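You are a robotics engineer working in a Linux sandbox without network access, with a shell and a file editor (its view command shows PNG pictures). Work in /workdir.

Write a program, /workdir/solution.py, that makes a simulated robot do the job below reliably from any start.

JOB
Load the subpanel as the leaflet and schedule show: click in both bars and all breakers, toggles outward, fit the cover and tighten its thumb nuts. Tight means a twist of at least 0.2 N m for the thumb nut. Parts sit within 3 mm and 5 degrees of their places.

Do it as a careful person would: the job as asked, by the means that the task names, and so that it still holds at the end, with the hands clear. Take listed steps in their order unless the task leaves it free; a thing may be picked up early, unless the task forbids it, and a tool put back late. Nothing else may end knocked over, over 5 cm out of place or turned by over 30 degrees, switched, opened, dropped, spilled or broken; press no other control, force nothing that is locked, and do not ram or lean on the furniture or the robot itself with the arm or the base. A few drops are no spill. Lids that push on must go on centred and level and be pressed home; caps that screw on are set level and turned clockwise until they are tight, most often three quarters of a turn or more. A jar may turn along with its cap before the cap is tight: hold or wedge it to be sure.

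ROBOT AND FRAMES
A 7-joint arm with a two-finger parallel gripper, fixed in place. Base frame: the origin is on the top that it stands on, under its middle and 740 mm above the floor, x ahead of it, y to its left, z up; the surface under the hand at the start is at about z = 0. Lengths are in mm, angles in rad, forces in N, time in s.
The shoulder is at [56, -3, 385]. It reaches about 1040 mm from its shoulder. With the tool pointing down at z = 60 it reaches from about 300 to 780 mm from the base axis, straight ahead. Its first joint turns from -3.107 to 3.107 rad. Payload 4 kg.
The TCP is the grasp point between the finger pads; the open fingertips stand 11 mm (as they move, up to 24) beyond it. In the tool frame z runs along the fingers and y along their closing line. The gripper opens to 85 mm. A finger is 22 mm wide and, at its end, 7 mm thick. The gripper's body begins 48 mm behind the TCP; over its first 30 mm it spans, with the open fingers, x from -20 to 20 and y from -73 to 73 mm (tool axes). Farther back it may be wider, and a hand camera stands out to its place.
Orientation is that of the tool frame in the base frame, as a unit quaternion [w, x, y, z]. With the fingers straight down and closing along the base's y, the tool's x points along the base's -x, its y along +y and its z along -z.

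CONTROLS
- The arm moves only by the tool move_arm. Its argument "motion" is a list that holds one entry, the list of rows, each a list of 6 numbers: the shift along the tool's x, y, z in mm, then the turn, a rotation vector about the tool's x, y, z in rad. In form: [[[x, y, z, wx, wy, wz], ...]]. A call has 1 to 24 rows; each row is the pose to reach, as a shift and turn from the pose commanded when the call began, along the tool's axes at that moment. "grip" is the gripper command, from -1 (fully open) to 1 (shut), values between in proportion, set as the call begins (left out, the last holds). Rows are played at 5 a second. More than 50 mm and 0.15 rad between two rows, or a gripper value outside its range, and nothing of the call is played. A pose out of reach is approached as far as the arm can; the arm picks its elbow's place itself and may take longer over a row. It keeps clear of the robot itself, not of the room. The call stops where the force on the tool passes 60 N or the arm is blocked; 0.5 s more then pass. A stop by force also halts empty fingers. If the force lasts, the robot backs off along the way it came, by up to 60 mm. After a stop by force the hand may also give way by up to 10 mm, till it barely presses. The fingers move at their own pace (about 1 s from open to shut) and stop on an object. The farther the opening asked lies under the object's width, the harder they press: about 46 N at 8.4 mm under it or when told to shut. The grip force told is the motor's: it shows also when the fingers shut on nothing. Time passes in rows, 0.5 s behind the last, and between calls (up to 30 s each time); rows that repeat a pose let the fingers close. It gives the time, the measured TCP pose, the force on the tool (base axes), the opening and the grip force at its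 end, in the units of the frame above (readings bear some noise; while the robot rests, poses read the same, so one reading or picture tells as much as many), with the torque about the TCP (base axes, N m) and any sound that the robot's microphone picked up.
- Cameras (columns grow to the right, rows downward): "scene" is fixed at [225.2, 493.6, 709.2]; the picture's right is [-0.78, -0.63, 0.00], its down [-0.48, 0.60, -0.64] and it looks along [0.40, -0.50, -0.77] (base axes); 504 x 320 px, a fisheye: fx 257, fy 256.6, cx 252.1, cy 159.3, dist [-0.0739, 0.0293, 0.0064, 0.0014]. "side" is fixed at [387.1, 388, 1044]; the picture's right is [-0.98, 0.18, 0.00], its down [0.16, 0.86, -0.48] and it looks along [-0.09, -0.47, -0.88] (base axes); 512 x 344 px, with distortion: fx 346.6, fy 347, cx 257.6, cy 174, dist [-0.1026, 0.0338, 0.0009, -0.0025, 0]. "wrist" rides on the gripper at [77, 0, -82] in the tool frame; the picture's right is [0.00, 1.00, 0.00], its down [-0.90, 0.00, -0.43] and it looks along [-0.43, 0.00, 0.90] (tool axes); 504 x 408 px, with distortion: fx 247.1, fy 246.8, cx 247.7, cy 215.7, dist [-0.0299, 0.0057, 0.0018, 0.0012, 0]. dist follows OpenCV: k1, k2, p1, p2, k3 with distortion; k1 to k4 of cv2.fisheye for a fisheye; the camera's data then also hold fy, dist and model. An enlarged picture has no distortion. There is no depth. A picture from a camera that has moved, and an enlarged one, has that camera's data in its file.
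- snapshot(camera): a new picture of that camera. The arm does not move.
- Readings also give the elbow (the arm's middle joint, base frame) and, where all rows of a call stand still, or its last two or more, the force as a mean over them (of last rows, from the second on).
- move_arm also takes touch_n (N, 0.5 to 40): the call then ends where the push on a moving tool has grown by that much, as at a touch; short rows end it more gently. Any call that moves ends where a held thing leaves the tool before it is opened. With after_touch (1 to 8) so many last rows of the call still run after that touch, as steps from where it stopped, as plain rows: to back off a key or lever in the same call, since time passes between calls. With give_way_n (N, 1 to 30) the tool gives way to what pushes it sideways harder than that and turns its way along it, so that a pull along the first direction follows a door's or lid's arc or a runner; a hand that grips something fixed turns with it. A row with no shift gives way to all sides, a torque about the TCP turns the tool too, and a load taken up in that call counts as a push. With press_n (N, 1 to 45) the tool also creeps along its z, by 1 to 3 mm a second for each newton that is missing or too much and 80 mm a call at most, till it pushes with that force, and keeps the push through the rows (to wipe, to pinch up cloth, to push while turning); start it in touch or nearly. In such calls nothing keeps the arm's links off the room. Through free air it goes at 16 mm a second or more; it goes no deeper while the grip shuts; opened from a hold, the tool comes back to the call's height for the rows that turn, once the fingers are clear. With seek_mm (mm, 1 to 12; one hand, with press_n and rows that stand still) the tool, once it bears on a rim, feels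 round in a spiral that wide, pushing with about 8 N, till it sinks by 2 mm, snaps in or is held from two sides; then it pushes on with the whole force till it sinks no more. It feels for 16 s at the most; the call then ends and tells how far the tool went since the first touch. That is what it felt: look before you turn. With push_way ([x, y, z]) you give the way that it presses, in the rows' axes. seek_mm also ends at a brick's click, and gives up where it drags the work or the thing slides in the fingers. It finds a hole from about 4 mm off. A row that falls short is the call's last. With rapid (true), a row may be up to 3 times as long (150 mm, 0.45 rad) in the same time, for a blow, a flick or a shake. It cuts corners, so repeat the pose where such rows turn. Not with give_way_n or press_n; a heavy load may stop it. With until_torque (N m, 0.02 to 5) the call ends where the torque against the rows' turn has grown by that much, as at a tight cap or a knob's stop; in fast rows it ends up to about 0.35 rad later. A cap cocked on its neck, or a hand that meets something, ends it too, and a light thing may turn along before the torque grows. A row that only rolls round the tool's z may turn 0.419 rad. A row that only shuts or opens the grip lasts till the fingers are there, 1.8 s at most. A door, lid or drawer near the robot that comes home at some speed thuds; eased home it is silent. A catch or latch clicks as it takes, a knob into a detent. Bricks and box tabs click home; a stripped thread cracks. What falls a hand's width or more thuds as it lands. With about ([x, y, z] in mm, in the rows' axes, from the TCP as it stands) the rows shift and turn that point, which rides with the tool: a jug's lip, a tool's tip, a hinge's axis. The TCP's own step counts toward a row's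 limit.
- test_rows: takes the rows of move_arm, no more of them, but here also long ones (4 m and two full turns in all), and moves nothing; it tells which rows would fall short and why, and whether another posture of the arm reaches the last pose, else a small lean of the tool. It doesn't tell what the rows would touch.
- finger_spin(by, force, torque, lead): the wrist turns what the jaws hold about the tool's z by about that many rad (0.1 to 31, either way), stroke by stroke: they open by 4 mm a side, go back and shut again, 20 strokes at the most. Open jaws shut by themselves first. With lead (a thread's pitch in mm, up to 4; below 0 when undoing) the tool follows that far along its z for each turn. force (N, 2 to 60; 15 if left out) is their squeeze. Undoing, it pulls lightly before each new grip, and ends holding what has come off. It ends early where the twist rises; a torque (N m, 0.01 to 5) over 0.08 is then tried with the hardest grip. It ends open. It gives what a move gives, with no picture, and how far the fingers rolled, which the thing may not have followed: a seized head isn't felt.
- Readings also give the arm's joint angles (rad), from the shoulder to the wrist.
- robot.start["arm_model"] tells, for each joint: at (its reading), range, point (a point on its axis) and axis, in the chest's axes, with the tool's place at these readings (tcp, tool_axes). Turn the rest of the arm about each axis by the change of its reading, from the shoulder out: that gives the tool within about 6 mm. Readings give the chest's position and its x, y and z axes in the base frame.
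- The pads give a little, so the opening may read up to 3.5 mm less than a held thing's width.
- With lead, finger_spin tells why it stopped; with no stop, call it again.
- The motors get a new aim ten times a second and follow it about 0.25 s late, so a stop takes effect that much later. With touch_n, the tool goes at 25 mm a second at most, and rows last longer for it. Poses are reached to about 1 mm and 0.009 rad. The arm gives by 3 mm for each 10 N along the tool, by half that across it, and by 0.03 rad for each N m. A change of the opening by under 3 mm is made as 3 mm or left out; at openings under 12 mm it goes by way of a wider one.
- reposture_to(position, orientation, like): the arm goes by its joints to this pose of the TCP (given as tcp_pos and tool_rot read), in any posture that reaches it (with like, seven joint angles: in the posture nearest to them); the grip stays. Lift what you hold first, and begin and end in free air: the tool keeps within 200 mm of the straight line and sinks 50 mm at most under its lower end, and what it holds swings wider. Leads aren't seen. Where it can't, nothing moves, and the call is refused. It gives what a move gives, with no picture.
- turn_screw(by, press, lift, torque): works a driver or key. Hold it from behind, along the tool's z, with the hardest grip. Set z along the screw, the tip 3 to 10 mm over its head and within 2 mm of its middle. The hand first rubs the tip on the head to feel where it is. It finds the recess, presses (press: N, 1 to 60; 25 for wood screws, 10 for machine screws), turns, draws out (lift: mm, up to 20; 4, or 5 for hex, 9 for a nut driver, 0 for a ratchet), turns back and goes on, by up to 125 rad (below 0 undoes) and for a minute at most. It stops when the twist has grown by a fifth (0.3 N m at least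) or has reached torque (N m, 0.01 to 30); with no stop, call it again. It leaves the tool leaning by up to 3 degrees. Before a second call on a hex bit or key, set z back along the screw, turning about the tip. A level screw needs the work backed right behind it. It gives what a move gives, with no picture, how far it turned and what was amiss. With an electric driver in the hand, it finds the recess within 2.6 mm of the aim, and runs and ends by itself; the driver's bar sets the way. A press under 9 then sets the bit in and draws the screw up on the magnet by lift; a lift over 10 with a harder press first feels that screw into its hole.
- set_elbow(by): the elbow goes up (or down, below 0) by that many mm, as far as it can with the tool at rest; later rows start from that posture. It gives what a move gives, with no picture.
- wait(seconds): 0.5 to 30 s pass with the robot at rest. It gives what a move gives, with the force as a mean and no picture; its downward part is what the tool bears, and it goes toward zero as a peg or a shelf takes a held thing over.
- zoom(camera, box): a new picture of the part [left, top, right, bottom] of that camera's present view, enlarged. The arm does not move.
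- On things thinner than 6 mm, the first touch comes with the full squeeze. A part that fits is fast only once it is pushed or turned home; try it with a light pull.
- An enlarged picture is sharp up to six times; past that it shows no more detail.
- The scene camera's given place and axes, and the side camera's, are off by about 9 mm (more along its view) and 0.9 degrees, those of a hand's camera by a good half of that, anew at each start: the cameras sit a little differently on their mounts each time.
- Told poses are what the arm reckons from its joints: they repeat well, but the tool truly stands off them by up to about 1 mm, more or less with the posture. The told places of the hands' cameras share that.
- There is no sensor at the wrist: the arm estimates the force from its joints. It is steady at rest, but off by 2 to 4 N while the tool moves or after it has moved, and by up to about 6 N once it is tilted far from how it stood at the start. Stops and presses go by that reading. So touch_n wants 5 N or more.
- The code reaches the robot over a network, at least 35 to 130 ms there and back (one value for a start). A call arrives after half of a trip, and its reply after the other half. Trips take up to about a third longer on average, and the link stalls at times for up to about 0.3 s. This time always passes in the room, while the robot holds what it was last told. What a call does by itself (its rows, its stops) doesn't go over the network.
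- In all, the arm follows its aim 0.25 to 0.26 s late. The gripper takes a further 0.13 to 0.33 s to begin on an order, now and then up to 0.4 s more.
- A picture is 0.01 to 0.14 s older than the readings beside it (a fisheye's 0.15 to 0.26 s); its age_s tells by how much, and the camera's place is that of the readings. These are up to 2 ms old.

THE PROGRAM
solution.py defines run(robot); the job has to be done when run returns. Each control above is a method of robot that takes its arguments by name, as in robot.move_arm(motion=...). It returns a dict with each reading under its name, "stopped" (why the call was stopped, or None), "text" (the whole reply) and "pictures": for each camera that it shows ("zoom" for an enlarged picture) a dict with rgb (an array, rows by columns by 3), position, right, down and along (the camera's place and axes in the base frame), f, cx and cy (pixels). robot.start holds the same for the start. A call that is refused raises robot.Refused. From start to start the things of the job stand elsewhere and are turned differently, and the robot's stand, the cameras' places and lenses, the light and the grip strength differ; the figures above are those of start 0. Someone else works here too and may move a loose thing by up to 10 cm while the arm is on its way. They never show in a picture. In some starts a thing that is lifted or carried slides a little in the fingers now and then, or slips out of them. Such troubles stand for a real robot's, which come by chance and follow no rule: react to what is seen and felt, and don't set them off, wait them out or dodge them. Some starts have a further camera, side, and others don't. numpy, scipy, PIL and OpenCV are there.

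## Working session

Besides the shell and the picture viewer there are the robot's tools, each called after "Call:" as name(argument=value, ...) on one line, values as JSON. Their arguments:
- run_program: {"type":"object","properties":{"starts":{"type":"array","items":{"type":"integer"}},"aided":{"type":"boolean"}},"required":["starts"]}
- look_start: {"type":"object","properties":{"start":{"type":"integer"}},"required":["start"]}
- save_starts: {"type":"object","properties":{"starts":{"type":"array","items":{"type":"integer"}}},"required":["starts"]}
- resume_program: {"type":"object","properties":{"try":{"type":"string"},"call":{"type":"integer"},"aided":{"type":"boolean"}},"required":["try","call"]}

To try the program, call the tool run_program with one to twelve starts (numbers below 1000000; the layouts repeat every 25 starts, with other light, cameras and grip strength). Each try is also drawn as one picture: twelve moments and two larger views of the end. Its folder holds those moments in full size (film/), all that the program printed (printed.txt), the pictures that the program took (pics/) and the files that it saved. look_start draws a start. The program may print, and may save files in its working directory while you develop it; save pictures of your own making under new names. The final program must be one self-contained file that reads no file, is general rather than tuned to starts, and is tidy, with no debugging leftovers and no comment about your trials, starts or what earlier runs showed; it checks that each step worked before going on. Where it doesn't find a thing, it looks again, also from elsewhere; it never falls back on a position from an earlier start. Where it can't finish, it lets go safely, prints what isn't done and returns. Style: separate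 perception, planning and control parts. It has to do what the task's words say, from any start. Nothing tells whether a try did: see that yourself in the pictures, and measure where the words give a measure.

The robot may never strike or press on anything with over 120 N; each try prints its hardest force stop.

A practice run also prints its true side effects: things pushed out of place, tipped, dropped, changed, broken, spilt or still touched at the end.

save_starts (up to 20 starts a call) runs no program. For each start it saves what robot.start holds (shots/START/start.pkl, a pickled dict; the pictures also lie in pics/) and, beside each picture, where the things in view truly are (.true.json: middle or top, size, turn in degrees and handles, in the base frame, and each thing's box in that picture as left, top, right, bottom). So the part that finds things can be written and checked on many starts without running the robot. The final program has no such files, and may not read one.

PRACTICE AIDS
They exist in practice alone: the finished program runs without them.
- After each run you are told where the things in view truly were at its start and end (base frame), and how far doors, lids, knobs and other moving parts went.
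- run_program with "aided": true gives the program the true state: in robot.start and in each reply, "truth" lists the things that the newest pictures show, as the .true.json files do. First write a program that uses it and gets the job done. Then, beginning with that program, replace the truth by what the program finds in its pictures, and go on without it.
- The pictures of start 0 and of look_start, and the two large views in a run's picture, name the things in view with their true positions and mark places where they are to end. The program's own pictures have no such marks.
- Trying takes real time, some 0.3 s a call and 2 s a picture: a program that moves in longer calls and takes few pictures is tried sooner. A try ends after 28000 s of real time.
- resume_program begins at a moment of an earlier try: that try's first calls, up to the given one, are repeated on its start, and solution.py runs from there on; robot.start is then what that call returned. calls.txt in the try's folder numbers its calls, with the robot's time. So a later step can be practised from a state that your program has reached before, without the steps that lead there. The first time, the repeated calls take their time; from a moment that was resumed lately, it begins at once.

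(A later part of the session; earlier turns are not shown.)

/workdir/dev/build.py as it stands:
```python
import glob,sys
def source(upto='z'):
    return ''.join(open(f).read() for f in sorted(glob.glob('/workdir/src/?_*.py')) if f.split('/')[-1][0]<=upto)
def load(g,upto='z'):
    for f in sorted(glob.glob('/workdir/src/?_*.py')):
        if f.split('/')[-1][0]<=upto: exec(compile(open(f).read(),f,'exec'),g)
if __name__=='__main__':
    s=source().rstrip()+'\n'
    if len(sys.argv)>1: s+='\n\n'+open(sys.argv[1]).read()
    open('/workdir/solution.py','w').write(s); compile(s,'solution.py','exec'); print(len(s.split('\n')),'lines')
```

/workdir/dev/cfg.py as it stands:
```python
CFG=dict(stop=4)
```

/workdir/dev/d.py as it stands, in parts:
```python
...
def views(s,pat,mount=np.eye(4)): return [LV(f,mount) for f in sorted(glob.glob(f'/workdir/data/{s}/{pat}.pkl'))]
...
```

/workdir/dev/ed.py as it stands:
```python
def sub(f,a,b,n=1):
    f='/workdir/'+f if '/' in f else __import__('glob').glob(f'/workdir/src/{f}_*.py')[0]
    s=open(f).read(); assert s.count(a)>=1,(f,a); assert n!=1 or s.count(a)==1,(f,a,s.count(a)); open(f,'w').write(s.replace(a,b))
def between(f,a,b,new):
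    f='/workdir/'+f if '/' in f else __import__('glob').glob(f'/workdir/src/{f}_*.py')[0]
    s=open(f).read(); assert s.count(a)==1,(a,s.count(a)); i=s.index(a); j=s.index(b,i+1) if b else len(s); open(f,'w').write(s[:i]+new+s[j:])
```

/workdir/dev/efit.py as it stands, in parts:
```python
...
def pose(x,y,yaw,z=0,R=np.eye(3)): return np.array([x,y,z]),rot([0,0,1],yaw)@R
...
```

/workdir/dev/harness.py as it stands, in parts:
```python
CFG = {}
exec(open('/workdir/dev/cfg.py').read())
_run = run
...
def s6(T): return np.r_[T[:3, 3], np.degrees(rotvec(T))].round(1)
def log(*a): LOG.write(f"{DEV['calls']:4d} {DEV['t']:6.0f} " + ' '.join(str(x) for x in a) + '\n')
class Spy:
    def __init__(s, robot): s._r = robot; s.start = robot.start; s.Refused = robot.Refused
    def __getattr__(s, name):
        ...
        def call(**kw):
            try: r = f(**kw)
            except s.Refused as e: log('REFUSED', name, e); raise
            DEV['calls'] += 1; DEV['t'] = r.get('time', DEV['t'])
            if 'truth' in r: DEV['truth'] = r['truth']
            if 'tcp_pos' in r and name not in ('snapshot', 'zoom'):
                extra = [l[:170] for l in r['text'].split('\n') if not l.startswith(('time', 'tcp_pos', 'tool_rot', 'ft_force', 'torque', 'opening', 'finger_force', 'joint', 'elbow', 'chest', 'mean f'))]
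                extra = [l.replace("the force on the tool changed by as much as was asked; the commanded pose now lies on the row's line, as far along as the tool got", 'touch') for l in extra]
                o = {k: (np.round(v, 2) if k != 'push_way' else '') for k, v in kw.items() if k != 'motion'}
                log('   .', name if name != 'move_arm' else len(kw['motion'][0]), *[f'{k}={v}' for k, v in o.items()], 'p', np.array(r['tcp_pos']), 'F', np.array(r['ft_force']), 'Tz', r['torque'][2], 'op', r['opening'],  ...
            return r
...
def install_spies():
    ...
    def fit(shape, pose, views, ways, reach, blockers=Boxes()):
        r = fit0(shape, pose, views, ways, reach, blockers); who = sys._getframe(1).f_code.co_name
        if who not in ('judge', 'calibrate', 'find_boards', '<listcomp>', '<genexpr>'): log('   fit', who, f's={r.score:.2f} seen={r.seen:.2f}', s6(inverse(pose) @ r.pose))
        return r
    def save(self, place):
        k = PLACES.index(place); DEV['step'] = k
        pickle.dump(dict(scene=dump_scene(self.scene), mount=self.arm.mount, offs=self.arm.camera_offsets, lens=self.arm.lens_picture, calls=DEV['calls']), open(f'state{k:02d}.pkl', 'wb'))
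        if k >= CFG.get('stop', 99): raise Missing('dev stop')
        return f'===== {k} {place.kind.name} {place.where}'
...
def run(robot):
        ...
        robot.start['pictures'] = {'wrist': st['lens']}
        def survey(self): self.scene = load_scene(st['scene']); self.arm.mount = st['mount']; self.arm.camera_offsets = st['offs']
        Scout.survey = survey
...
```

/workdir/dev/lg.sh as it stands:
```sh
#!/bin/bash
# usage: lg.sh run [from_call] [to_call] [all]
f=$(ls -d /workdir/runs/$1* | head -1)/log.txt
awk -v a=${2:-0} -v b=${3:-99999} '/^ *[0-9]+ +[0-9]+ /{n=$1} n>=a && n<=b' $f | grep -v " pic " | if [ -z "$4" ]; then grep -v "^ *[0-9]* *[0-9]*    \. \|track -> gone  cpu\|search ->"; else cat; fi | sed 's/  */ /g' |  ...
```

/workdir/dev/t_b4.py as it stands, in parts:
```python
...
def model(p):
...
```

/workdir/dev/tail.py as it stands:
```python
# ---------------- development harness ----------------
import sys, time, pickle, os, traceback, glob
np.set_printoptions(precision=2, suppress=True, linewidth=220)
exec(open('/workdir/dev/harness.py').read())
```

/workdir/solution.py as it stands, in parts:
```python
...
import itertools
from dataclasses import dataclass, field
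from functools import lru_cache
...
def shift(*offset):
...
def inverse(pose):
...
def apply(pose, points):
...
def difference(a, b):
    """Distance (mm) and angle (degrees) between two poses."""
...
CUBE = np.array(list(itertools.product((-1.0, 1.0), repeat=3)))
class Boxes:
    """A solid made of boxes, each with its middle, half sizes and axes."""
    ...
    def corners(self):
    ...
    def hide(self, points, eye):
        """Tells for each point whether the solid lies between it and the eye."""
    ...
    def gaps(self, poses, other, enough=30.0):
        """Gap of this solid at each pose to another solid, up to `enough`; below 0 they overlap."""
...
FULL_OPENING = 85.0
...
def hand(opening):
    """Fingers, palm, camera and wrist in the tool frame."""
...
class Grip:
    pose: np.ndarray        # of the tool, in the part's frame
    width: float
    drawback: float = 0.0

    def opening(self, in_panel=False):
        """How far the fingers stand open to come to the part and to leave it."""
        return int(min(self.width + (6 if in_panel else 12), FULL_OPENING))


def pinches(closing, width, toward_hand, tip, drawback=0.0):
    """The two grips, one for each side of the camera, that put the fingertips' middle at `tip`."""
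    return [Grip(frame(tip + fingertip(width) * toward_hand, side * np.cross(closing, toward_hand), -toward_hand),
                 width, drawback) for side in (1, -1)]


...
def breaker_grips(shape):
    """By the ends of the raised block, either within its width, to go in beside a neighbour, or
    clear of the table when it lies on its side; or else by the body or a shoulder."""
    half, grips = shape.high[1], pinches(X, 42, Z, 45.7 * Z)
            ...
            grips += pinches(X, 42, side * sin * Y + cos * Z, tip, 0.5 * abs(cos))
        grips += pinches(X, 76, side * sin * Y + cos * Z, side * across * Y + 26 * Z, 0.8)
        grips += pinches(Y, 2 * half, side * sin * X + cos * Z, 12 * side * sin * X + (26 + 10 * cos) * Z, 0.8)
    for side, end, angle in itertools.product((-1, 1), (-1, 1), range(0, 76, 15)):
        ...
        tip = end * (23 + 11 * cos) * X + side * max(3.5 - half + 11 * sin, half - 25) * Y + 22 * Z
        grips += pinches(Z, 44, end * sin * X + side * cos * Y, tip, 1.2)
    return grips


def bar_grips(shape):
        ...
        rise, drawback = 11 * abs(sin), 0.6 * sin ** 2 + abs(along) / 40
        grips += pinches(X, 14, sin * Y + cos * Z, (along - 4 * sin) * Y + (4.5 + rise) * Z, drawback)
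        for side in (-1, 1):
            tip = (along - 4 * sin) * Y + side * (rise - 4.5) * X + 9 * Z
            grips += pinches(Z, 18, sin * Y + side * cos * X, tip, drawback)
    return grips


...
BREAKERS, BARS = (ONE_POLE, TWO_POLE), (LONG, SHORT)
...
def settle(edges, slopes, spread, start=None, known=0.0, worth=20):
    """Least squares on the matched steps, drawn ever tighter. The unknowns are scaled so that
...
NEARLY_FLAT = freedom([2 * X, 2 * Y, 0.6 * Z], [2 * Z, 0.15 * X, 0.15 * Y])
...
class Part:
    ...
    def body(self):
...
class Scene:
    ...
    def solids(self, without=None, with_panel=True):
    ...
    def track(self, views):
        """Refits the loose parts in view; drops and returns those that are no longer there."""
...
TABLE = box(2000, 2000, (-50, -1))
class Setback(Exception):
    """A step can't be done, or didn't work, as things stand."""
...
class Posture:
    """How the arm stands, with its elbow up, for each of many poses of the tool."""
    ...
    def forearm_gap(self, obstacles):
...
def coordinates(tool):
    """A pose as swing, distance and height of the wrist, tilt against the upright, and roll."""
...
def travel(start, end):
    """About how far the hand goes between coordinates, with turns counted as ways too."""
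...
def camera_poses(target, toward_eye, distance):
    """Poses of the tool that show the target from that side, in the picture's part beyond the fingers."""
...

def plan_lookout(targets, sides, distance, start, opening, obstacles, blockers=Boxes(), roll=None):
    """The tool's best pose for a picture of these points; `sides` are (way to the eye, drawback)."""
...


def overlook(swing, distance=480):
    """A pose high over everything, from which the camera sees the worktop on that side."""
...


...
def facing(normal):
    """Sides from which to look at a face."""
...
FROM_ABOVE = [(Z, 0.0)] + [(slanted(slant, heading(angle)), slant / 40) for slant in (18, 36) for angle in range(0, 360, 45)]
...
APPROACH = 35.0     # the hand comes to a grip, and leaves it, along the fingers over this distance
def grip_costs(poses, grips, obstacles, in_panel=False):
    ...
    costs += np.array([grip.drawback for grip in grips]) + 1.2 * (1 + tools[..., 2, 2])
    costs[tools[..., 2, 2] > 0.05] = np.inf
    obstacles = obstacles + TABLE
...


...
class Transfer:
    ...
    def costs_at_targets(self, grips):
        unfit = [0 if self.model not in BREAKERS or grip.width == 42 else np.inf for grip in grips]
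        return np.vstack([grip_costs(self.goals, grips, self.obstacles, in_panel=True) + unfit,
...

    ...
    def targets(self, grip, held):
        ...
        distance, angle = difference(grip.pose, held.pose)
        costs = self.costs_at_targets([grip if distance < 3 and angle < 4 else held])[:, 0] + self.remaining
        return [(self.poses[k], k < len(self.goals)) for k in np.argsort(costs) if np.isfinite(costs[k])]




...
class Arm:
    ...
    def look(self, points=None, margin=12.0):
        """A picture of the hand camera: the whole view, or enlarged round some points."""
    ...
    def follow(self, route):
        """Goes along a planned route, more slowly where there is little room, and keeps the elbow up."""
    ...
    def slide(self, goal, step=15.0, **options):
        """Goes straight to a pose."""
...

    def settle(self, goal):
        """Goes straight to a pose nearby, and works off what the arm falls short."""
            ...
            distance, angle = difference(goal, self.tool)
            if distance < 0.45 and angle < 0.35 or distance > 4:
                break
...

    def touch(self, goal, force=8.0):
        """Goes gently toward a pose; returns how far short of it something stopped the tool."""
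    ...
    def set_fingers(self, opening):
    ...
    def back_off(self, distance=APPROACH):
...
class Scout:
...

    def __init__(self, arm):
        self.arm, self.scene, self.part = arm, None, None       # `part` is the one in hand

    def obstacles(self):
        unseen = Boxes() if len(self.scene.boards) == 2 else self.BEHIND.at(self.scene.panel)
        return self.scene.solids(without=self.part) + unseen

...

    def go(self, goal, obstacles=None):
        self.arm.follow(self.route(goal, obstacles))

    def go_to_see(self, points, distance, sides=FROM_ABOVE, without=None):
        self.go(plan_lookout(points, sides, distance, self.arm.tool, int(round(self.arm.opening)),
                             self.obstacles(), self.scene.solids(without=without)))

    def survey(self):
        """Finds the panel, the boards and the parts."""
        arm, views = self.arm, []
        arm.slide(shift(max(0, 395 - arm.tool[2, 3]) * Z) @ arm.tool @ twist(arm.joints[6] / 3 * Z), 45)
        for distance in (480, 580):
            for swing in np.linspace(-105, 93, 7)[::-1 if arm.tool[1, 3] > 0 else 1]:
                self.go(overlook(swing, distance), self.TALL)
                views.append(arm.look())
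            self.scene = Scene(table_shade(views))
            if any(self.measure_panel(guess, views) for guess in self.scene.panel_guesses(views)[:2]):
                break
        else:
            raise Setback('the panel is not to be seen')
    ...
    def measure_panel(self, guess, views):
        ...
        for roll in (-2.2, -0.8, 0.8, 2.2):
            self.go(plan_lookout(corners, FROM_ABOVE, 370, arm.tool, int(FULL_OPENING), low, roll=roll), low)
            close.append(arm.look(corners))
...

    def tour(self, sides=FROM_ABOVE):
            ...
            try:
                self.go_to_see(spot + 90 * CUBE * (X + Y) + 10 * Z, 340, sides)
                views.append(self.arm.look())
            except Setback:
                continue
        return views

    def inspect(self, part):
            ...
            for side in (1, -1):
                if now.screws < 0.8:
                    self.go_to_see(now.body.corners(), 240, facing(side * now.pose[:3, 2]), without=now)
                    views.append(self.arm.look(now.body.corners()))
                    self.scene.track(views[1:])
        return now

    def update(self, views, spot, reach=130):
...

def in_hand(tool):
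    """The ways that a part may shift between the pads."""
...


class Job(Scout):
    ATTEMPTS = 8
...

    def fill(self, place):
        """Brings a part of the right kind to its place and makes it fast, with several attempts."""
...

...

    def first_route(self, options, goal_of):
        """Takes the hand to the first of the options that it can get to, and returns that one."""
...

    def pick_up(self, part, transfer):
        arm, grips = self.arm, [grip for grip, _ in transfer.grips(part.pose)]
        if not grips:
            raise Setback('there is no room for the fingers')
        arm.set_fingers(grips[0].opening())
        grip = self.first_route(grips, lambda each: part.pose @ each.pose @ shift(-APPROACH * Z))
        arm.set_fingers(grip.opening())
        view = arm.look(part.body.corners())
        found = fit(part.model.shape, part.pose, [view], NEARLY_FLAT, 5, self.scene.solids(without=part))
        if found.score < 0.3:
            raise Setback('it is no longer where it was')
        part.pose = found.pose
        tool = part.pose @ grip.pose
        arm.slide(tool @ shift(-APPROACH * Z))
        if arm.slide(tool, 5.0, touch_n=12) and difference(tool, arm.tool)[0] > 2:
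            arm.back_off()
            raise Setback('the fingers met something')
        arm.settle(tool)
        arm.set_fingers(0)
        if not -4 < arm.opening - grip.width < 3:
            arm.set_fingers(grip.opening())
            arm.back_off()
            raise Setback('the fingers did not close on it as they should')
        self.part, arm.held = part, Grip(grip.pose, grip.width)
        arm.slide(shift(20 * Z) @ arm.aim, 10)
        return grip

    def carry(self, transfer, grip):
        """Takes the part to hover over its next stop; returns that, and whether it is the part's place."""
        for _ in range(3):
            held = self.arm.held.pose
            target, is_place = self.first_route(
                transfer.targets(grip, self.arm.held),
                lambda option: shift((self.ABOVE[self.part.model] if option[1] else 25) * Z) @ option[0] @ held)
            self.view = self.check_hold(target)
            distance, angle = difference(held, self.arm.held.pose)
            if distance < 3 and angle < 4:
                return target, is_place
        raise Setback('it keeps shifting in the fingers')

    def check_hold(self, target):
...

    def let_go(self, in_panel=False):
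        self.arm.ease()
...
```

```bash
cd /workdir && grep -o FAIL tmp/plan_before.txt | wc -l; grep -o FAIL tmp/plan_after.txt | wc -l; for f in before after; do grep -o ',' tmp/plan_$f.txt | wc -l; done; grep FAIL tmp/plan_after.txt | cut -c1-230; head -3 tmp/plan_after.txt; cut -d' ' -f3,4,17-19 tmp/plan_after.txt | paste - - 
```

```text
6
7
331
394
4 17 18:45>45,18:30>30,14:60>30 18:45>45,14:60>30 42:15>15,42:15>75,42:0>0 42:0>0,42:15>75,42:0>0 42:15>75,42:0>0 42:30>60 42:30>60 FAIL 42:30>60,42:0>0 42:30>60,42:0>0 42:30>60,42:0>0 FAIL 42:0>0,42:30>60,42:8>8 42:30>60,42:8>8 1
10 15 14:0>0 18:45>45,14:45>45,14:15>15 42:0>0,42:53>37,42:0>0 42:30>60,42:0>0 FAIL 76:15>75,42:0>0 42:30>60,42:8>8 FAIL 42:30>60,42:0>0 42:30>60,42:0>0 42:30>60,42:0>0 76:30>30,42:75>15 42:15>75,42:8>8 76:30>30,42:30>60,42:15>15 
14 16 FAIL 18:45>45,14:45>45,14:15>15 44:15>15,42:45>45,42:0>0 42:0>0 42:0>0,42:30>60,42:0>0 42:15>75,42:0>0 42:15>15,42:45>45 42:15>15,42:45>45 42:0>0 42:30>60,42:0>0 42:15>75,42:0>0 42:0>0,42:75>15 42:30>60,42:8>8 42:15>15,42:15
21 18 FAIL 18:45>45,14:45>45,14:15>15 42:15>75,42:0>0 42:30>60,42:0>0 42:0>0 42:30>60,42:8>8 42:15>15,42:30>60,42:8>8 76:0>0,42:30>60,42:8>8 42:15>75,42:0>0 42:0>0 42:15>75,42:0>0 42:15>15,42:75>15 76:30>60,42:8>8 42:30>60,42:15>1
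24 16 14:0>0 18:15>75,14:45>45,14:15>15 42:15>75,42:0>0 42:15>75,42:0>0 42:15>75,42:8>8 42:0>0,42:30>60,42:8>8 42:30>60,42:8>8 42:30>60,42:15>15 42:0>0,42:60>30 42:15>75,42:8>8 42:15>75,42:8>8 76:15>15,42:75>15 42:15>75,42:15>15 F
0 16 18:15>75,18:30>30,14:75>15 14:0>0 42:15>75,42:0>0 42:15>75,42:0>0 42:15>75,42:8>8 42:15>75,42:8>8 44:15>15,42:15>75,42:8>8 42:30>30,42:15>15 42:0>0,42:75>15 42:0>0,42:30>60,42:0>0 42:15>75,42:0>0 42:15>75,42:0>0 44:15>15,42:30>60,42:8>8 42:0>0,42:30>60,42:8>8 16:0>0 25:0>0 25:10>10
1 16 18:60>30,14:75>15 18:30>60,14:45>45,14:15>15 42:30>60,42:0>0 42:30>60,42:8>8 42:15>75,42:8>8 42:0>0,42:15>75,42:8>8 42:30>60,42:15>15 42:0>0,42:30>60,42:22>22 42:15>75,42:0>0 42:0>0,42:30>60,42:8>8 42:15>75,42:8>8 42:0>0,42:75>15 42:15>15,42:15>75,42:15>15 76:0>0,42:15>75,42:22>22 16:10>10 25:0>0 25:30>30
2 14 18:45>45,14:45>45,14:0>0 18:0>0,18:45>45,14:75>15 42:0>0 42:0>0 42:15>75,42:0>0 42:15>75,42:8>8 42:0>0,42:30>60,42:8>8 42:30>60,42:8>8 42:15>75,42:0>0 42:15>75,42:0>0 42:30>60,42:8>8 42:30>60,42:8>8 42:15>75,42:15>15 42:15>75,42:15>15 16:10>10 25:0>0 25:10>10
18:15>75,18:30>30,14:75>15 14:0>0 16:0>0 25:0>0 25:10>10	18:60>30,14:75>15 18:30>60,14:45>45,14:15>15 16:10>10 25:0>0 25:30>30
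18:45>45,14:45>45,14:0>0 18:0>0,18:45>45,14:75>15 16:10>10 25:0>0 25:10>10	18:45>45,14:60>30 18:60>30,14:45>45,14:15>15 16:10>10 25:0>0 25:30>30
18:45>45,18:30>30,14:60>30 18:45>45,14:60>30 16:10>10 25:0>0 25:0>0	18:30>60,14:45>45,14:0>0 18:15>75,14:30>30,14:75>15 16:10>10 25:0>0 25:20>20
18:0>0,18:45>45,14:75>15 18:45>45,14:60>30 16:10>10 25:0>0 25:20>20	18:15>75,14:60>30 18:45>45,14:75>15 16:10>10 25:0>0 25:10>10
18:45>45,14:60>30 18:30>60,14:30>30,14:75>15 16:10>10 25:0>0 25:20>20	14:15>15 18:30>60,14:45>45,14:15>15 16:10>10 25:0>0 25:20>20
14:0>0 18:45>45,14:45>45,14:15>15 16:10>10 25:0>0 25:10>10	18:60>30,14:60>30 18:0>0,18:60>30,14:75>15 16:0>0 25:0>0 25:20>20
14:0>0 18:30>60,18:30>30,14:75>15 16:10>10 25:0>0 25:10>10	14:0>0 18:30>60,14:30>30,14:60>30 16:10>10 25:0>0 25:0>0
FAIL 18:45>45,14:45>45,14:15>15 16:10>10 25:0>0 25:10>10	18:15>75,14:45>45,14:0>0 18:45>45,14:60>30 16:10>10 25:0>0 25:10>10
18:30>60,14:60>30 18:15>75,14:45>45,14:15>15 16:10>10 25:0>0 25:10>10	18:15>75,14:45>45 18:0>0,18:45>45,14:60>30 16:10>10 25:0>0 25:0>0
18:30>60,14:45>45 18:15>75,14:45>45,14:15>15 16:10>10 25:0>0 25:0>0	18:15>75,18:30>30,14:60>30 18:45>45,18:30>30,14:75>15 16:10>10 25:0>0 25:20>20
14:0>0 18:30>60,14:45>45,14:15>15 16:10>10 25:0>0 25:20>20	FAIL 18:45>45,14:45>45,14:15>15 16:10>10 25:0>0 25:10>10
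14:0>0 18:45>45,14:60>30 16:10>10 25:0>0 25:10>10	18:15>15,18:30>60,14:60>30 18:0>0,18:45>45,14:45>45,14:15>15 16:10>10 25:0>0 25:10>10
14:0>0 18:15>75,14:45>45,14:15>15 16:10>10 25:0>0 25:20>20	
```

```bash
cd /workdir && cat > /tmp/e.py <<'EOF'
import sys; sys.path.insert(0,'/workdir/dev')
from ed import *
between('e','def plan_lookout(','def overlook(','''def lookouts(targets, sides, distance, start, opening, obstacles, blockers=Boxes(), roll=None):
    """Poses of the tool for a picture of these points, best first; `sides` are (way to the eye, drawback)."""
    middle, options = targets.mean(0), []
    for toward_eye, drawback in sides:
        tools = camera_poses(middle, toward_eye, distance)
        posture = Posture(tools)
        cost = drawback + posture.strain + 4 * blockers.hide(targets, middle + distance * toward_eye).mean()
        cost += (travel(coordinates(start), np.array([coordinates(tool) for tool in tools])) / 800 if roll is None
                 else 3 * abs(posture.roll - roll))
        cost[np.minimum(hand(opening).gaps(tools, obstacles + TABLE), posture.forearm_gap(obstacles)) < 25] = np.inf
        options.append((cost.min(), tools[cost.argmin()]))
    return [tool for cost, tool in sorted(options, key=lambda option: option[0]) if np.isfinite(cost)]


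''')
sub('e','    costs[tools[..., 2, 2] > 0.05] = np.inf','    costs[tools[..., 2, 2] > (-0.7 if in_panel else 0.05)] = np.inf')
sub('e',"unfit = [0 if self.model not in BREAKERS or grip.width == 42 else np.inf for grip in grips]","unfit = [0 if grip.firm else np.inf for grip in grips]")
sub('b','''    drawback: float = 0.0
''','''    drawback: float = 0.0
    firm: bool = True       # whether the part can be pressed home by it
''')
sub('b','def pinches(closing, width, toward_hand, tip, drawback=0.0):','def pinches(closing, width, toward_hand, tip, drawback=0.0, firm=True):')
sub('b','width, drawback) for side in (1, -1)]','width, drawback, firm) for side in (1, -1)]')
sub('b','26 * Z, 0.8)','26 * Z, 0.8, False)')
sub('b','(26 + 10 * cos) * Z, 0.8)','(26 + 10 * cos) * Z, 0.8, False)')
sub('b','tip, 1.2)','tip, 1.2, False)')
sub('b','(4.5 + rise) * Z, drawback)','(4.5 + rise) * Z, drawback, abs(along) < 20)')
sub('b','sin * Y + side * cos * X, tip, drawback)','sin * Y + side * cos * X, tip, drawback, False)')

between('g','    def go(self, goal','    def survey(','''    def go(self, goal, obstacles=None):
        self.arm.follow(self.route(goal, obstacles))

    def go_to_first(self, goals, obstacles=None):
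        """Takes the hand to the first of these poses that it can get to, and tells which that is."""
        for k, goal in enumerate(goals[:10]):
            try:
                route = self.route(goal, obstacles)
            except Setback:
                continue
            self.arm.follow(route)
            return k
        raise Setback('the hand cannot get there')

    def go_to_see(self, points, distance, sides=FROM_ABOVE, without=None):
        self.go_to_first(lookouts(points, sides, distance, self.arm.tool, int(round(self.arm.opening)),
                                  self.obstacles(), self.scene.solids(without=without)))

''')
sub('g','self.go(plan_lookout(corners, FROM_ABOVE, 370, arm.tool, int(FULL_OPENING), low, roll=roll), low)','self.go_to_first(lookouts(corners, FROM_ABOVE, 370, arm.tool, int(FULL_OPENING), low, roll=roll), low)')
sub('g','''                if now.screws < 0.8:
                    self.go_to_see(now.body.corners(), 240, facing(side * now.pose[:3, 2]), without=now)
                    views.append(self.arm.look(now.body.corners()))
                    self.scene.track(views[1:])
''','''                if now.screws < 0.8:
                    with suppress(Setback):
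                        self.go_to_see(now.body.corners(), 240, facing(side * now.pose[:3, 2]), without=now)
                        views.append(self.arm.look(now.body.corners()))
                        self.scene.track(views[1:])
''')
sub('a','from dataclasses','from contextlib import suppress\nfrom dataclasses')
sub('g','''            try:
                self.go_to_see(spot + 90 * CUBE * (X + Y) + 10 * Z, 340, sides)
                views.append(self.arm.look())
            except Setback:
                continue
''','''            with suppress(Setback):
                self.go_to_see(spot + 90 * CUBE * (X + Y) + 10 * Z, 340, sides)
                views.append(self.arm.look())
''')
between('g','def in_hand(','class Job','')
between('g','    def first_route(','    def let_go(','''    def pick_up(self, part, transfer):
        arm, grips = self.arm, [grip for grip, _ in transfer.grips(part.pose)]
        if not grips:
            raise Setback('there is no room for the fingers')
        grips.sort(key=lambda grip: sum(max(difference(part.pose @ grip.pose, tool)) < 12 for tool in self.failed))
        arm.set_fingers(grips[0].opening())
        grip = grips[self.go_to_first([part.pose @ grip.pose @ shift(-APPROACH * Z) for grip in grips])]
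        arm.set_fingers(grip.opening())
        self.failed.append(part.pose @ grip.pose)
        view = arm.look(part.body.corners())
        found = fit(part.model.shape, part.pose, [view], NEARLY_FLAT, 5, self.scene.solids(without=part))
        if found.score < 0.3:
            raise Setback('it is no longer where it was')
        part.pose = found.pose
        tool = part.pose @ grip.pose
        arm.slide(tool @ shift(-APPROACH * Z))
        if arm.slide(tool, 5.0, touch_n=12) and difference(tool, arm.tool)[0] > 2:
            arm.back_off()
            raise Setback('the fingers met something')
        arm.settle(tool, 0.8)
        arm.set_fingers(0)
        if not -4 < arm.opening - grip.width < 3:
            arm.set_fingers(grip.opening())
            arm.back_off()
            raise Setback('the fingers did not close on it as they should')
        self.failed.pop()
        self.part, arm.held = part, replace(grip)
        arm.slide(shift(20 * Z) @ arm.aim, 10)
        return grip

    def carry(self, transfer, grip):
        """Takes the part to hover over its next stop; returns that, and whether it is the part's place."""
        for _ in range(4):
            held, targets = self.arm.held.pose, transfer.targets(grip, self.arm.held)
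            target, is_place = targets[self.go_to_first(
                [shift((self.ABOVE[self.part.model] if is_place else 25) * Z) @ target @ held
                 for target, is_place in targets])]
            self.view = self.check_hold(target)
            distance, angle = difference(held, self.arm.held.pose)
            if distance < 4 and angle < 5:
                return target, is_place
        raise Setback('it keeps shifting in the fingers')

    def check_hold(self, target):
        """Measures how the part lies in the fingers, in a picture that also shows where it is to go."""
        arm, part, shape = self.arm, self.part, self.part.model.shape
        part.pose = arm.tool @ inverse(arm.held.pose)
        view = arm.look(np.vstack([part.body.corners(), apply(target, shape.body.corners())]), 45)
        found = fit_in_hand(shape, arm.held, view, self.scene.solids(without=part))
        if found.score < 0.3:
            raise Setback('it cannot be made out in the fingers')
        part.pose, arm.held.pose = found.pose, inverse(found.pose) @ view.tool
        return view

    def set_down(self, target):
        tool = target @ self.arm.held.pose
        self.arm.slide(shift(max(self.arm.tool[2, 3] - tool[2, 3], 3) * Z) @ tool)
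        self.arm.touch(shift(-5 * Z) @ tool, 8)
        self.part.pose = target
        self.let_go()

''')
sub('a','import dataclass, field','import dataclass, field, replace')
sub('g','''    def fill(self, place):''','''    def __init__(self, arm):
        super().__init__(arm)
        self.view = None        # the last picture of the part in hand
        self.failed = []        # poses of the tool at which a grip did not work

    def fill(self, place):''')
sub('f','''    def settle(self, goal):''','''    def settle(self, goal, tolerance=0.45):''')
sub('f','if distance < 0.45 and angle < 0.35 or distance > 4:','if max(distance, 1.3 * angle) < tolerance or distance > 4:')
sub('e','distance < 3 and angle < 4 else held','distance < 4 and angle < 5 else held')
sub('dev/harness.py',"if who not in ('judge',","if who not in ('judge', 'fit_in_hand',")
sub('dev/harness.py',"    def save(self, place):","""    global fit_in_hand
    fih = fit_in_hand
    def fit_in_hand(shape, grip, view, blockers):
        r = fih(shape, grip, view, blockers); pose = view.tool @ inverse(grip.pose)
        log('   in_hand', f's={r.score:.2f} seen={r.seen:.2f} w={r.weight:.0f}', s6(shift(-shape.middle) @ inverse(pose) @ r.pose @ shift(shape.middle))); return r
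    def save(self, place):""")
sub('dev/harness.py',"l.replace(\"the force","l.replace('out of reach, approached as far as the arm can:','OOR').replace(\"the force")
EOF
python /tmp/e.py; echo "CFG=dict(stop=5)" > dev/cfg.py; python dev/build.py dev/tail.py; python -m pyflakes solution.py 2>&1 | grep -v "undefined name\|unused" | head
```

```text
1844 lines
python3.13: No module named pyflakes
```

Call:
run_program(starts=[8,2], aided=true)

```text
start 8: the program ran to its end; ended at 504 s after 292 calls; force stops 0; side effects: sub l0 is still touched; picture: runs/024_start8/film.png
truly, at the start (base frame, mm): subpanel middle [310.0, 100.0, 42.0], turned -90.0 degrees; panel cover middle [254.0, -234.0, 9.0], turned -92.0 degrees; neutral bar middle [469.0, -1.0, 7.0], turned 7.0 degrees; ground bar middle [503.0, -310.0, 7.0], turned -79.0 degrees; dryer breaker middle [370.0, 407.0, 25.0], turned -4.0 degrees; fifteen amp breaker middle [284.0, 457.0, 34.0], turned -88.0 degrees; ground fault breaker middle [96.0, 306.0, 12.0], turned -78.0 degrees; fifteen amp breaker middle [240.0, 633.0, 12.0], turned -148.0 degrees; fifteen amp breaker middle [200.0, 503.0, 12.0], turned -44.0 degrees; ground fault breaker middle [462.0, 301.0, 12.0], turned 42.0 degrees; twenty amp breaker middle [486.0, 587.0, 12.0], turned -151.0 degrees; arc fault breaker middle [88.0, 418.0, 12.0], turned -173.0 degrees; twenty amp breaker middle [350.0, 561.0, 12.0], turned -99.0 degrees; range breaker middle [491.0, 477.0, 25.0], turned 100.0 degrees; arc fault breaker middle [212.0, 317.0, 12.0], turned 119.0 degrees; twenty amp breaker middle [360.0, 286.0, 12.0], turned 33.0 degrees
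truly, at the end (base frame, mm): subpanel middle [311.0, 100.0, 42.0], turned -90.0 degrees; panel cover middle [254.0, -234.0, 9.0], turned -92.0 degrees; neutral bar middle [310.0, 213.0, 47.0], turned 90.0 degrees; ground bar middle [311.0, -13.0, 47.0], turned -90.0 degrees; dryer breaker middle [54.0, 581.0, 54.0], turned -90.0 degrees; fifteen amp breaker middle [284.0, 457.0, 34.0], turned -88.0 degrees; ground fault breaker middle [96.0, 306.0, 12.0], turned -78.0 degrees; fifteen amp breaker middle [240.0, 633.0, 12.0], turned -148.0 degrees; fifteen amp breaker middle [200.0, 503.0, 12.0], turned -44.0 degrees; ground fault breaker middle [462.0, 301.0, 12.0], turned 42.0 degrees; twenty amp breaker middle [486.0, 587.0, 12.0], turned -151.0 degrees; arc fault breaker middle [88.0, 418.0, 12.0], turned -173.0 degrees; twenty amp breaker middle [350.0, 561.0, 12.0], turned -99.0 degrees; range breaker middle [491.0, 477.0, 25.0], turned 100.0 degrees; arc fault breaker middle [212.0, 317.0, 12.0], turned 119.0 degrees; twenty amp breaker middle [360.0, 286.0, 12.0], turned 33.0 degrees
ground bar, right holder: it does not go in; trying again
ground bar, right holder: it is no longer where it was; trying again
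<string>:75: RuntimeWarning: invalid value encountered in arccos
CRASH in g
  File "solution.py", line 1636, in fill
    return self.bring(self.find(place.kind), place)
           ~~~~~~~~~~^^^^^^^^^^^^^^^^^^^^^^^^^
step 2 t=504 real=450

start 2: the program ran to its end; ended at 571 s after 313 calls; force stops 0; side effects: none; picture: runs/024_start2/film.png
truly, at the start (base frame, mm): subpanel middle [298.0, 144.0, 42.0], turned -90.0 degrees; panel cover middle [240.0, -202.0, 9.0], turned -90.0 degrees; neutral bar middle [422.0, -106.0, 7.0], turned -152.0 degrees; ground bar middle [655.0, -95.0, 7.0], turned 84.0 degrees; dryer breaker middle [474.0, 482.0, 34.0], turned -68.0 degrees; fifteen amp breaker middle [209.0, 475.0, 34.0], turned 69.0 degrees; ground fault breaker middle [144.0, 355.0, 12.0], turned 124.0 degrees; fifteen amp breaker middle [28.0, 397.0, 12.0], turned -43.0 degrees; fifteen amp breaker middle [91.0, 592.0, 12.0], turned 44.0 degrees; ground fault breaker middle [473.0, 587.0, 12.0], turned -84.0 degrees; twenty amp breaker middle [312.0, 452.0, 12.0], turned 11.0 degrees; arc fault breaker middle [294.0, 351.0, 12.0], turned -102.0 degrees; twenty amp breaker middle [378.0, 555.0, 12.0], turned -79.0 degrees; range breaker middle [408.0, 694.0, 25.0], turned -19.0 degrees; arc fault breaker middle [438.0, 360.0, 12.0], turned 149.0 degrees; twenty amp breaker middle [197.0, 616.0, 12.0], turned -33.0 degrees
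truly, at the end (base frame, mm): subpanel middle [299.0, 144.0, 42.0], turned -90.0 degrees; panel cover middle [240.0, -202.0, 9.0], turned -90.0 degrees; neutral bar middle [299.0, 257.0, 47.0], turned -90.0 degrees; ground bar middle [299.0, 31.0, 47.0], turned 90.0 degrees; dryer breaker middle [363.0, 186.0, 49.0], turned -90.0 degrees; fifteen amp breaker middle [209.0, 475.0, 34.0], turned 69.0 degrees; ground fault breaker middle [299.0, 185.0, 48.0], turned -90.0 degrees; fifteen amp breaker middle [28.0, 397.0, 12.0], turned -43.0 degrees; fifteen amp breaker middle [325.0, 185.0, 48.0], turned -90.0 degrees; ground fault breaker middle [473.0, 587.0, 12.0], turned -84.0 degrees; twenty amp breaker middle [312.0, 452.0, 12.0], turned 11.0 degrees; arc fault breaker middle [294.0, 351.0, 12.0], turned -102.0 degrees; twenty amp breaker middle [378.0, 555.0, 12.0], turned -79.0 degrees; range breaker middle [408.0, 694.0, 25.0], turned -19.0 degrees; arc fault breaker middle [438.0, 360.0, 12.0], turned 149.0 degrees; twenty amp breaker middle [197.0, 616.0, 12.0], turned -33.0 degrees
Stopped: dev stop. Not done: 15 A breaker (left column, place 4); 15 A breaker (left column, place 5); ground fault breaker (left column, place 6); 20
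step 5 t=571 real=503
```

```bash
cd /workdir && dev/lg.sh 024_start2 | grep -v "^<\|set_down\|install $"; dev/lg.sh 024_start8 130 | grep -v "^<\|set_down\|install $" | tail -60
```

```text
 29 55 measure_panel -> (True, array([-0. , 0.6, 12.3, 0.2, 0.1, 0.5]), array([298.4, 143.3, 0. , -0. , -0. , -90.1])) cpu=1.7
 29 55 tour 
 49 94 survey -> 2 boards
 49 94 fill ===== 0 neutral bar left holder
 49 94 inspect <neutral b [ 422 -107 7] -x s=0.47 g=1.1 scr=0.0>
 56 119 inspect -> <neutral b [ 422 -107 7] +x s=0.46 g=0.3 scr=1.0> cpu=4.0
 56 119 pick_up <neutral b [ 422 -107 7] +x s=0.46 g=0.3 scr=1.0>
 59 127 fit pick_up s=0.72 seen=0.46 [ 0. -0.6 -0.7 -0.1 0. -0. ]
 64 134 pick_up -> w=18 tilt=45 cpu=0.1
 67 141 in_hand s=0.70 seen=0.18 w=224 [ 2.2 -0.5 -0.1 -0.1 0. 2.3]
 67 141 carry -> place=False tilt=45 cpu=1.0
 69 146 let_go snapped=False
 71 148 pick_up <neutral b [458 -97 70] +y s=0.46 g=0.3 scr=1.0>
 76 161 fit pick_up s=0.53 seen=1.15 [-4.5 -0.2 0.9 0. -1.8 -0.1]
 81 167 pick_up -> w=14 tilt=45 cpu=0.2
 85 175 in_hand s=0.53 seen=0.63 w=171 [-0.2 0.7 0.1 -0.9 -0. 0.1]
 85 175 carry -> place=False tilt=45 cpu=0.6
 87 179 let_go snapped=False
 89 182 pick_up <neutral b [ 498 -277 9] +z s=0.46 g=0.3 scr=1.0>
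 94 195 fit pick_up s=0.65 seen=0.94 [ 1. -0.4 0.6 -0. -0. -0.3]
 99 201 pick_up -> w=14 tilt=0 cpu=0.1
 101 206 in_hand s=0.55 seen=0.77 w=259 [ 0. -0.7 -0.1 -0.2 -0. -0.4]
 101 206 carry -> place=True tilt=0 cpu=1.0
 101 206 fit install s=0.59 seen=0.32 [ 0.1 0.4 -0. 0. -0. -0.1]
 106 214 let_go snapped=True
 109 217 fill ===== 1 ground bar right holder
 109 217 tour 
 125 239 inspect <ground ba [656 -97 7] -x s=0.59 g=1.3 scr=0.0>
 128 248 SETBACK the hand cannot get there
 130 254 inspect -> <ground ba [655 -97 7] +x s=0.71 g=0.2 scr=1.0> cpu=2.7
 130 254 pick_up <ground ba [655 -97 7] +x s=0.71 g=0.2 scr=1.0>
 133 260 fit pick_up s=0.85 seen=0.95 [-0.3 0.2 0.2 0.1 -0. 0. ]
 138 267 pick_up -> w=18 tilt=15 cpu=0.1
 142 276 in_hand s=0.79 seen=0.63 w=267 [ 0.2 -1.1 0.9 -0.2 -0.1 0.1]
 142 276 carry -> place=False tilt=75 cpu=0.9
 144 280 let_go snapped=True
 146 283 pick_up <ground ba [458 -97 45] -y s=0.71 g=0.2 scr=1.0>
 151 294 fit pick_up s=0.85 seen=0.88 [ 1.1 0.4 -0.8 -0. 0.2 -0. ]
 156 300 pick_up -> w=14 tilt=30 cpu=0.1
 158 305 in_hand s=0.76 seen=0.63 w=237 [ 0.3 0.3 -0.9 -0.3 0. 0.3]
 158 305 carry -> place=False tilt=30 cpu=0.9
 160 310 let_go snapped=True
 162 312 pick_up <ground ba [458 -97 45] -y s=0.71 g=0.2 scr=1.0>
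 169 335 fit pick_up s=0.83 seen=0.94 [-0.6 -0.1 -0.4 0. 0.1 0. ]
 174 341 pick_up -> w=14 tilt=75 cpu=0.1
 178 349 in_hand s=0.73 seen=0.69 w=249 [-0.3 0.9 -0.5 1.5 -0. -0.2]
 178 349 carry -> place=True tilt=15 cpu=0.5
 178 349 fit install s=0.60 seen=0.29 [ 0.2 0.6 0.3 0. 0. -0.1]
 188 361 let_go snapped=True
 191 364 fill ===== 2 dryer breaker left column, place 1
 191 364 inspect <dryer bre [474 481 34] +z s=0.41 g=1.2 mis=0.22/1.77>
 194 368 inspect -> <dryer bre [475 481 34] +z s=0.59 g=0.4 mis=0.12/1.72> cpu=3.2
 194 368 pick_up <dryer bre [475 481 34] +z s=0.59 g=0.4 mis=0.12/1.72>
 197 376 fit pick_up s=0.66 seen=0.51 [-0.4 0.1 -0.4 -0. -0. 0. ]
 202 384 pick_up -> w=42 tilt=0 cpu=0.1
 204 387 in_hand s=0.65 seen=0.43 w=491 [-0.4 -0. 0.2 -1.6 -0.3 -0.2]
 204 387 carry -> place=True tilt=0 cpu=1.7
 204 387 fit install s=0.56 seen=0.29 [0.3 1.4 0.4 0. 0. 0.1]
 209 396 let_go snapped=True
 212 400 fill ===== 3 15 A breaker left column, place 2
 212 400 inspect <15 A brea [ 92 592 12] -y s=0.49 g=1.4 mis=0.10/1.65>
 215 404 inspect -> <15 A brea [ 92 591 12] -y s=0.51 g=0.3 mis=0.15/1.66> cpu=1.7
 215 404 pick_up <15 A brea [ 92 591 12] -y s=0.51 g=0.3 mis=0.15/1.66>
 219 414 fit pick_up s=0.59 seen=0.40 [ 0.6 -0.2 0. -0. -0.5 -0. ]
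 224 421 pick_up -> w=42 tilt=15 cpu=0.1
 229 433 in_hand s=0.66 seen=0.26 w=282 [ 0.3 0.6 -2.2 -1.3 0.1 -0. ]
 229 433 carry -> place=False tilt=75 cpu=0.7
 231 437 let_go snapped=True
 233 439 pick_up <15 A brea [ 19 584 34] +z s=0.51 g=0.3 mis=0.15/1.66>
 237 451 fit pick_up s=0.66 seen=0.51 [-1.1 -1. -0.3 0. -0. -0. ]
 242 458 pick_up -> w=42 tilt=0 cpu=0.1
 244 462 in_hand s=0.52 seen=0.42 w=300 [-0.4 -2.9 0.3 -7.4 -0.1 -0.1]
 246 465 in_hand s=0.63 seen=0.39 w=335 [-0. 3.5 -0.8 4.3 -0.2 -0.2]
 246 465 carry -> place=True tilt=7 cpu=2.3
 246 465 fit install s=0.59 seen=0.25 [ 0.4 1.2 -0. -0. -0. -0. ]
 267 490 let_go snapped=True
 271 494 fill ===== 4 ground fault breaker left column, place 3
 271 494 inspect <ground fa [145 355 12] -y s=0.51 g=1.3 mis=0.09/0.45>
 275 501 inspect -> <ground fa [145 355 12] -y s=0.56 g=0.3 mis=0.04/0.37> cpu=2.1
 275 501 pick_up <ground fa [145 355 12] -y s=0.56 g=0.3 mis=0.04/0.37>
 278 509 fit pick_up s=0.72 seen=0.43 [-0.1 -0.6 0.8 -0.1 0.2 -0. ]
 283 515 pick_up -> w=42 tilt=30 cpu=0.1
 287 524 in_hand s=0.81 seen=0.21 w=356 [ 0.4 0.6 -0.9 -0.4 0.2 -0.2]
 287 524 carry -> place=False tilt=60 cpu=0.8
 289 528 let_go snapped=True
 291 531 pick_up <ground fa [ 99 524 34] +z s=0.56 g=0.3 mis=0.04/0.37>
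 296 546 fit pick_up s=0.70 seen=0.50 [-1.5 -0.4 0.2 0. -0. 0.1]
 301 552 pick_up -> w=42 tilt=0 cpu=0.1
 303 556 in_hand s=0.64 seen=0.39 w=350 [-0.5 0.5 0.4 -0.8 -0.1 -0.1]
 303 556 carry -> place=True tilt=0 cpu=1.2
 303 556 fit install s=0.60 seen=0.20 [ 0.5 1.4 0.3 -0. -0. 0. ]
 309 566 let_go snapped=True
 312 569 SETBACK dev stop
 312 569 PRINT Stopped: dev stop. Not done: 15 A breaker (left column, place 4); 15 A breaker (left column, place 5); ground fault breaker (left column, place 6); 20 A breaker (right column,
 313 571 PRINT step 5 t=571 real=503
 224 384 inspect <ground ba [ 488 -302 9] +z s=0.80 g=0.2 scr=1.3>
 227 387 inspect -> <ground ba [ 489 -305 9] +z s=0.77 g=0.3 scr=2.0> cpu=1.4
 227 387 pick_up <ground ba [ 489 -305 9] +z s=0.77 g=0.3 scr=2.0>
 230 395 fit pick_up s=0.16 seen=1.16 [-1.7 -1.3 0.1 -0. -0. 5.5]
 230 395 SETBACK it is no longer where it was
 230 395 PRINT ground bar, right holder: it is no longer where it was; trying again
 230 395 recover 
 230 395 inspect <ground ba [ 489 -305 9] +z s=0.77 g=0.3 scr=2.0>
 233 397 track -> gone <ground ba [ 489 -305 9] +z s=0.77 g=0.3 scr=2.0> cpu=0.0
 233 397 inspect -> None cpu=1.7
 233 397 inspect <ground ba [ 495 -382 7] -x s=0.48 g=0.3 scr=0.0>
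 237 401 inspect -> <ground ba [ 495 -381 9] +z s=0.78 g=0.4 scr=2.0> cpu=2.4
 237 401 pick_up <ground ba [ 495 -381 9] +z s=0.78 g=0.4 scr=2.0>
 239 408 fit pick_up s=0.86 seen=0.94 [ 0.6 -1.8 -0. 0. -0. 0.2]
 244 414 pick_up -> w=14 tilt=15 cpu=0.1
 246 418 in_hand s=0.78 seen=0.71 w=270 [ 0.4 -0.9 -0.1 -0.8 0. -0.2]
 246 418 carry -> place=True tilt=15 cpu=0.5
 246 418 fit install s=0.75 seen=0.30 [ 0.1 1.1 -0.5 0.1 -0. 0. ]
 258 432 let_go snapped=True
 261 436 fill ===== 2 dryer breaker left column, place 1
 261 436 inspect <dryer bre [370 407 25] -y s=0.44 g=1.3 mis=0.10/1.61>
 265 442 inspect -> <dryer bre [371 407 25] -y s=0.58 g=0.3 mis=0.19/1.58> cpu=3.4
 265 442 pick_up <dryer bre [371 407 25] -y s=0.58 g=0.3 mis=0.19/1.58>
 269 456 fit pick_up s=0.64 seen=0.43 [ 1. 0.1 -0.1 -0. 0.2 0. ]
 274 463 pick_up -> w=42 tilt=15 cpu=0.1
 278 476 in_hand s=0.56 seen=0.28 w=259 [-0. 1.6 -1.6 1. 0. -0. ]
 278 476 carry -> place=False tilt=75 cpu=1.1
 280 480 let_go snapped=True
 283 484 pick_up <dryer bre [ 54 581 34] +z s=0.58 g=0.3 mis=0.19/1.58>
 287 497 fit pick_up s=0.65 seen=0.51 [-0.1 -1.3 -0.4 -0. -0. -0.1]
 292 504 Traceback (most recent call last):
 File "<string>", line 101, in run
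 File "solution.py", line 1833, in run
 job.fill(todo[0])
 ~~~~~~~~^^^^^^^^^
 File "<string>", line 39, in g
 File "solution.py", line 1636, in fill
 return self.bring(self.find(place.kind), place)
 ~~~~~~~~~~^^^^^^^^^^^^^^^^^^^^^^^^^^^^^^
 File "solution.py", line 1647, in bring
 target, is_place = self.carry(transfer, self.pick_up(part, transfer))
 ~~~~~~~~~~~~^^^^^^^^^^^^^^^^
 File "<string>", line 40, in g
 File "<string>", line 76, in <lambda>
 File "<string>", line 75, in <lambda>
ValueError: cannot convert float NaN to integer

 292 504 PRINT CRASH in g
 File "solution.py", line 1636, in fill
 return self.bring(self.find(place.kind), place)
 ~~~~~~~~~~^^^^^^^^^^^^^^^^^^^^^^^^^^^^^^
 File "solution.py", line 1647, in bring
 target, is_place = self.carry(transfer, self.pick_up(part, transfer))
 ~~~~~~~~~~~~^^^^^^^^^^^^^^^^
 File "<string>", line 40, in g
 File "<string>", line 76, in <lambda>
 File "<string>", line 75, in <lambda>
ValueError: cannot convert float NaN to integer

 292 504 PRINT step 2 t=504 real=450
```

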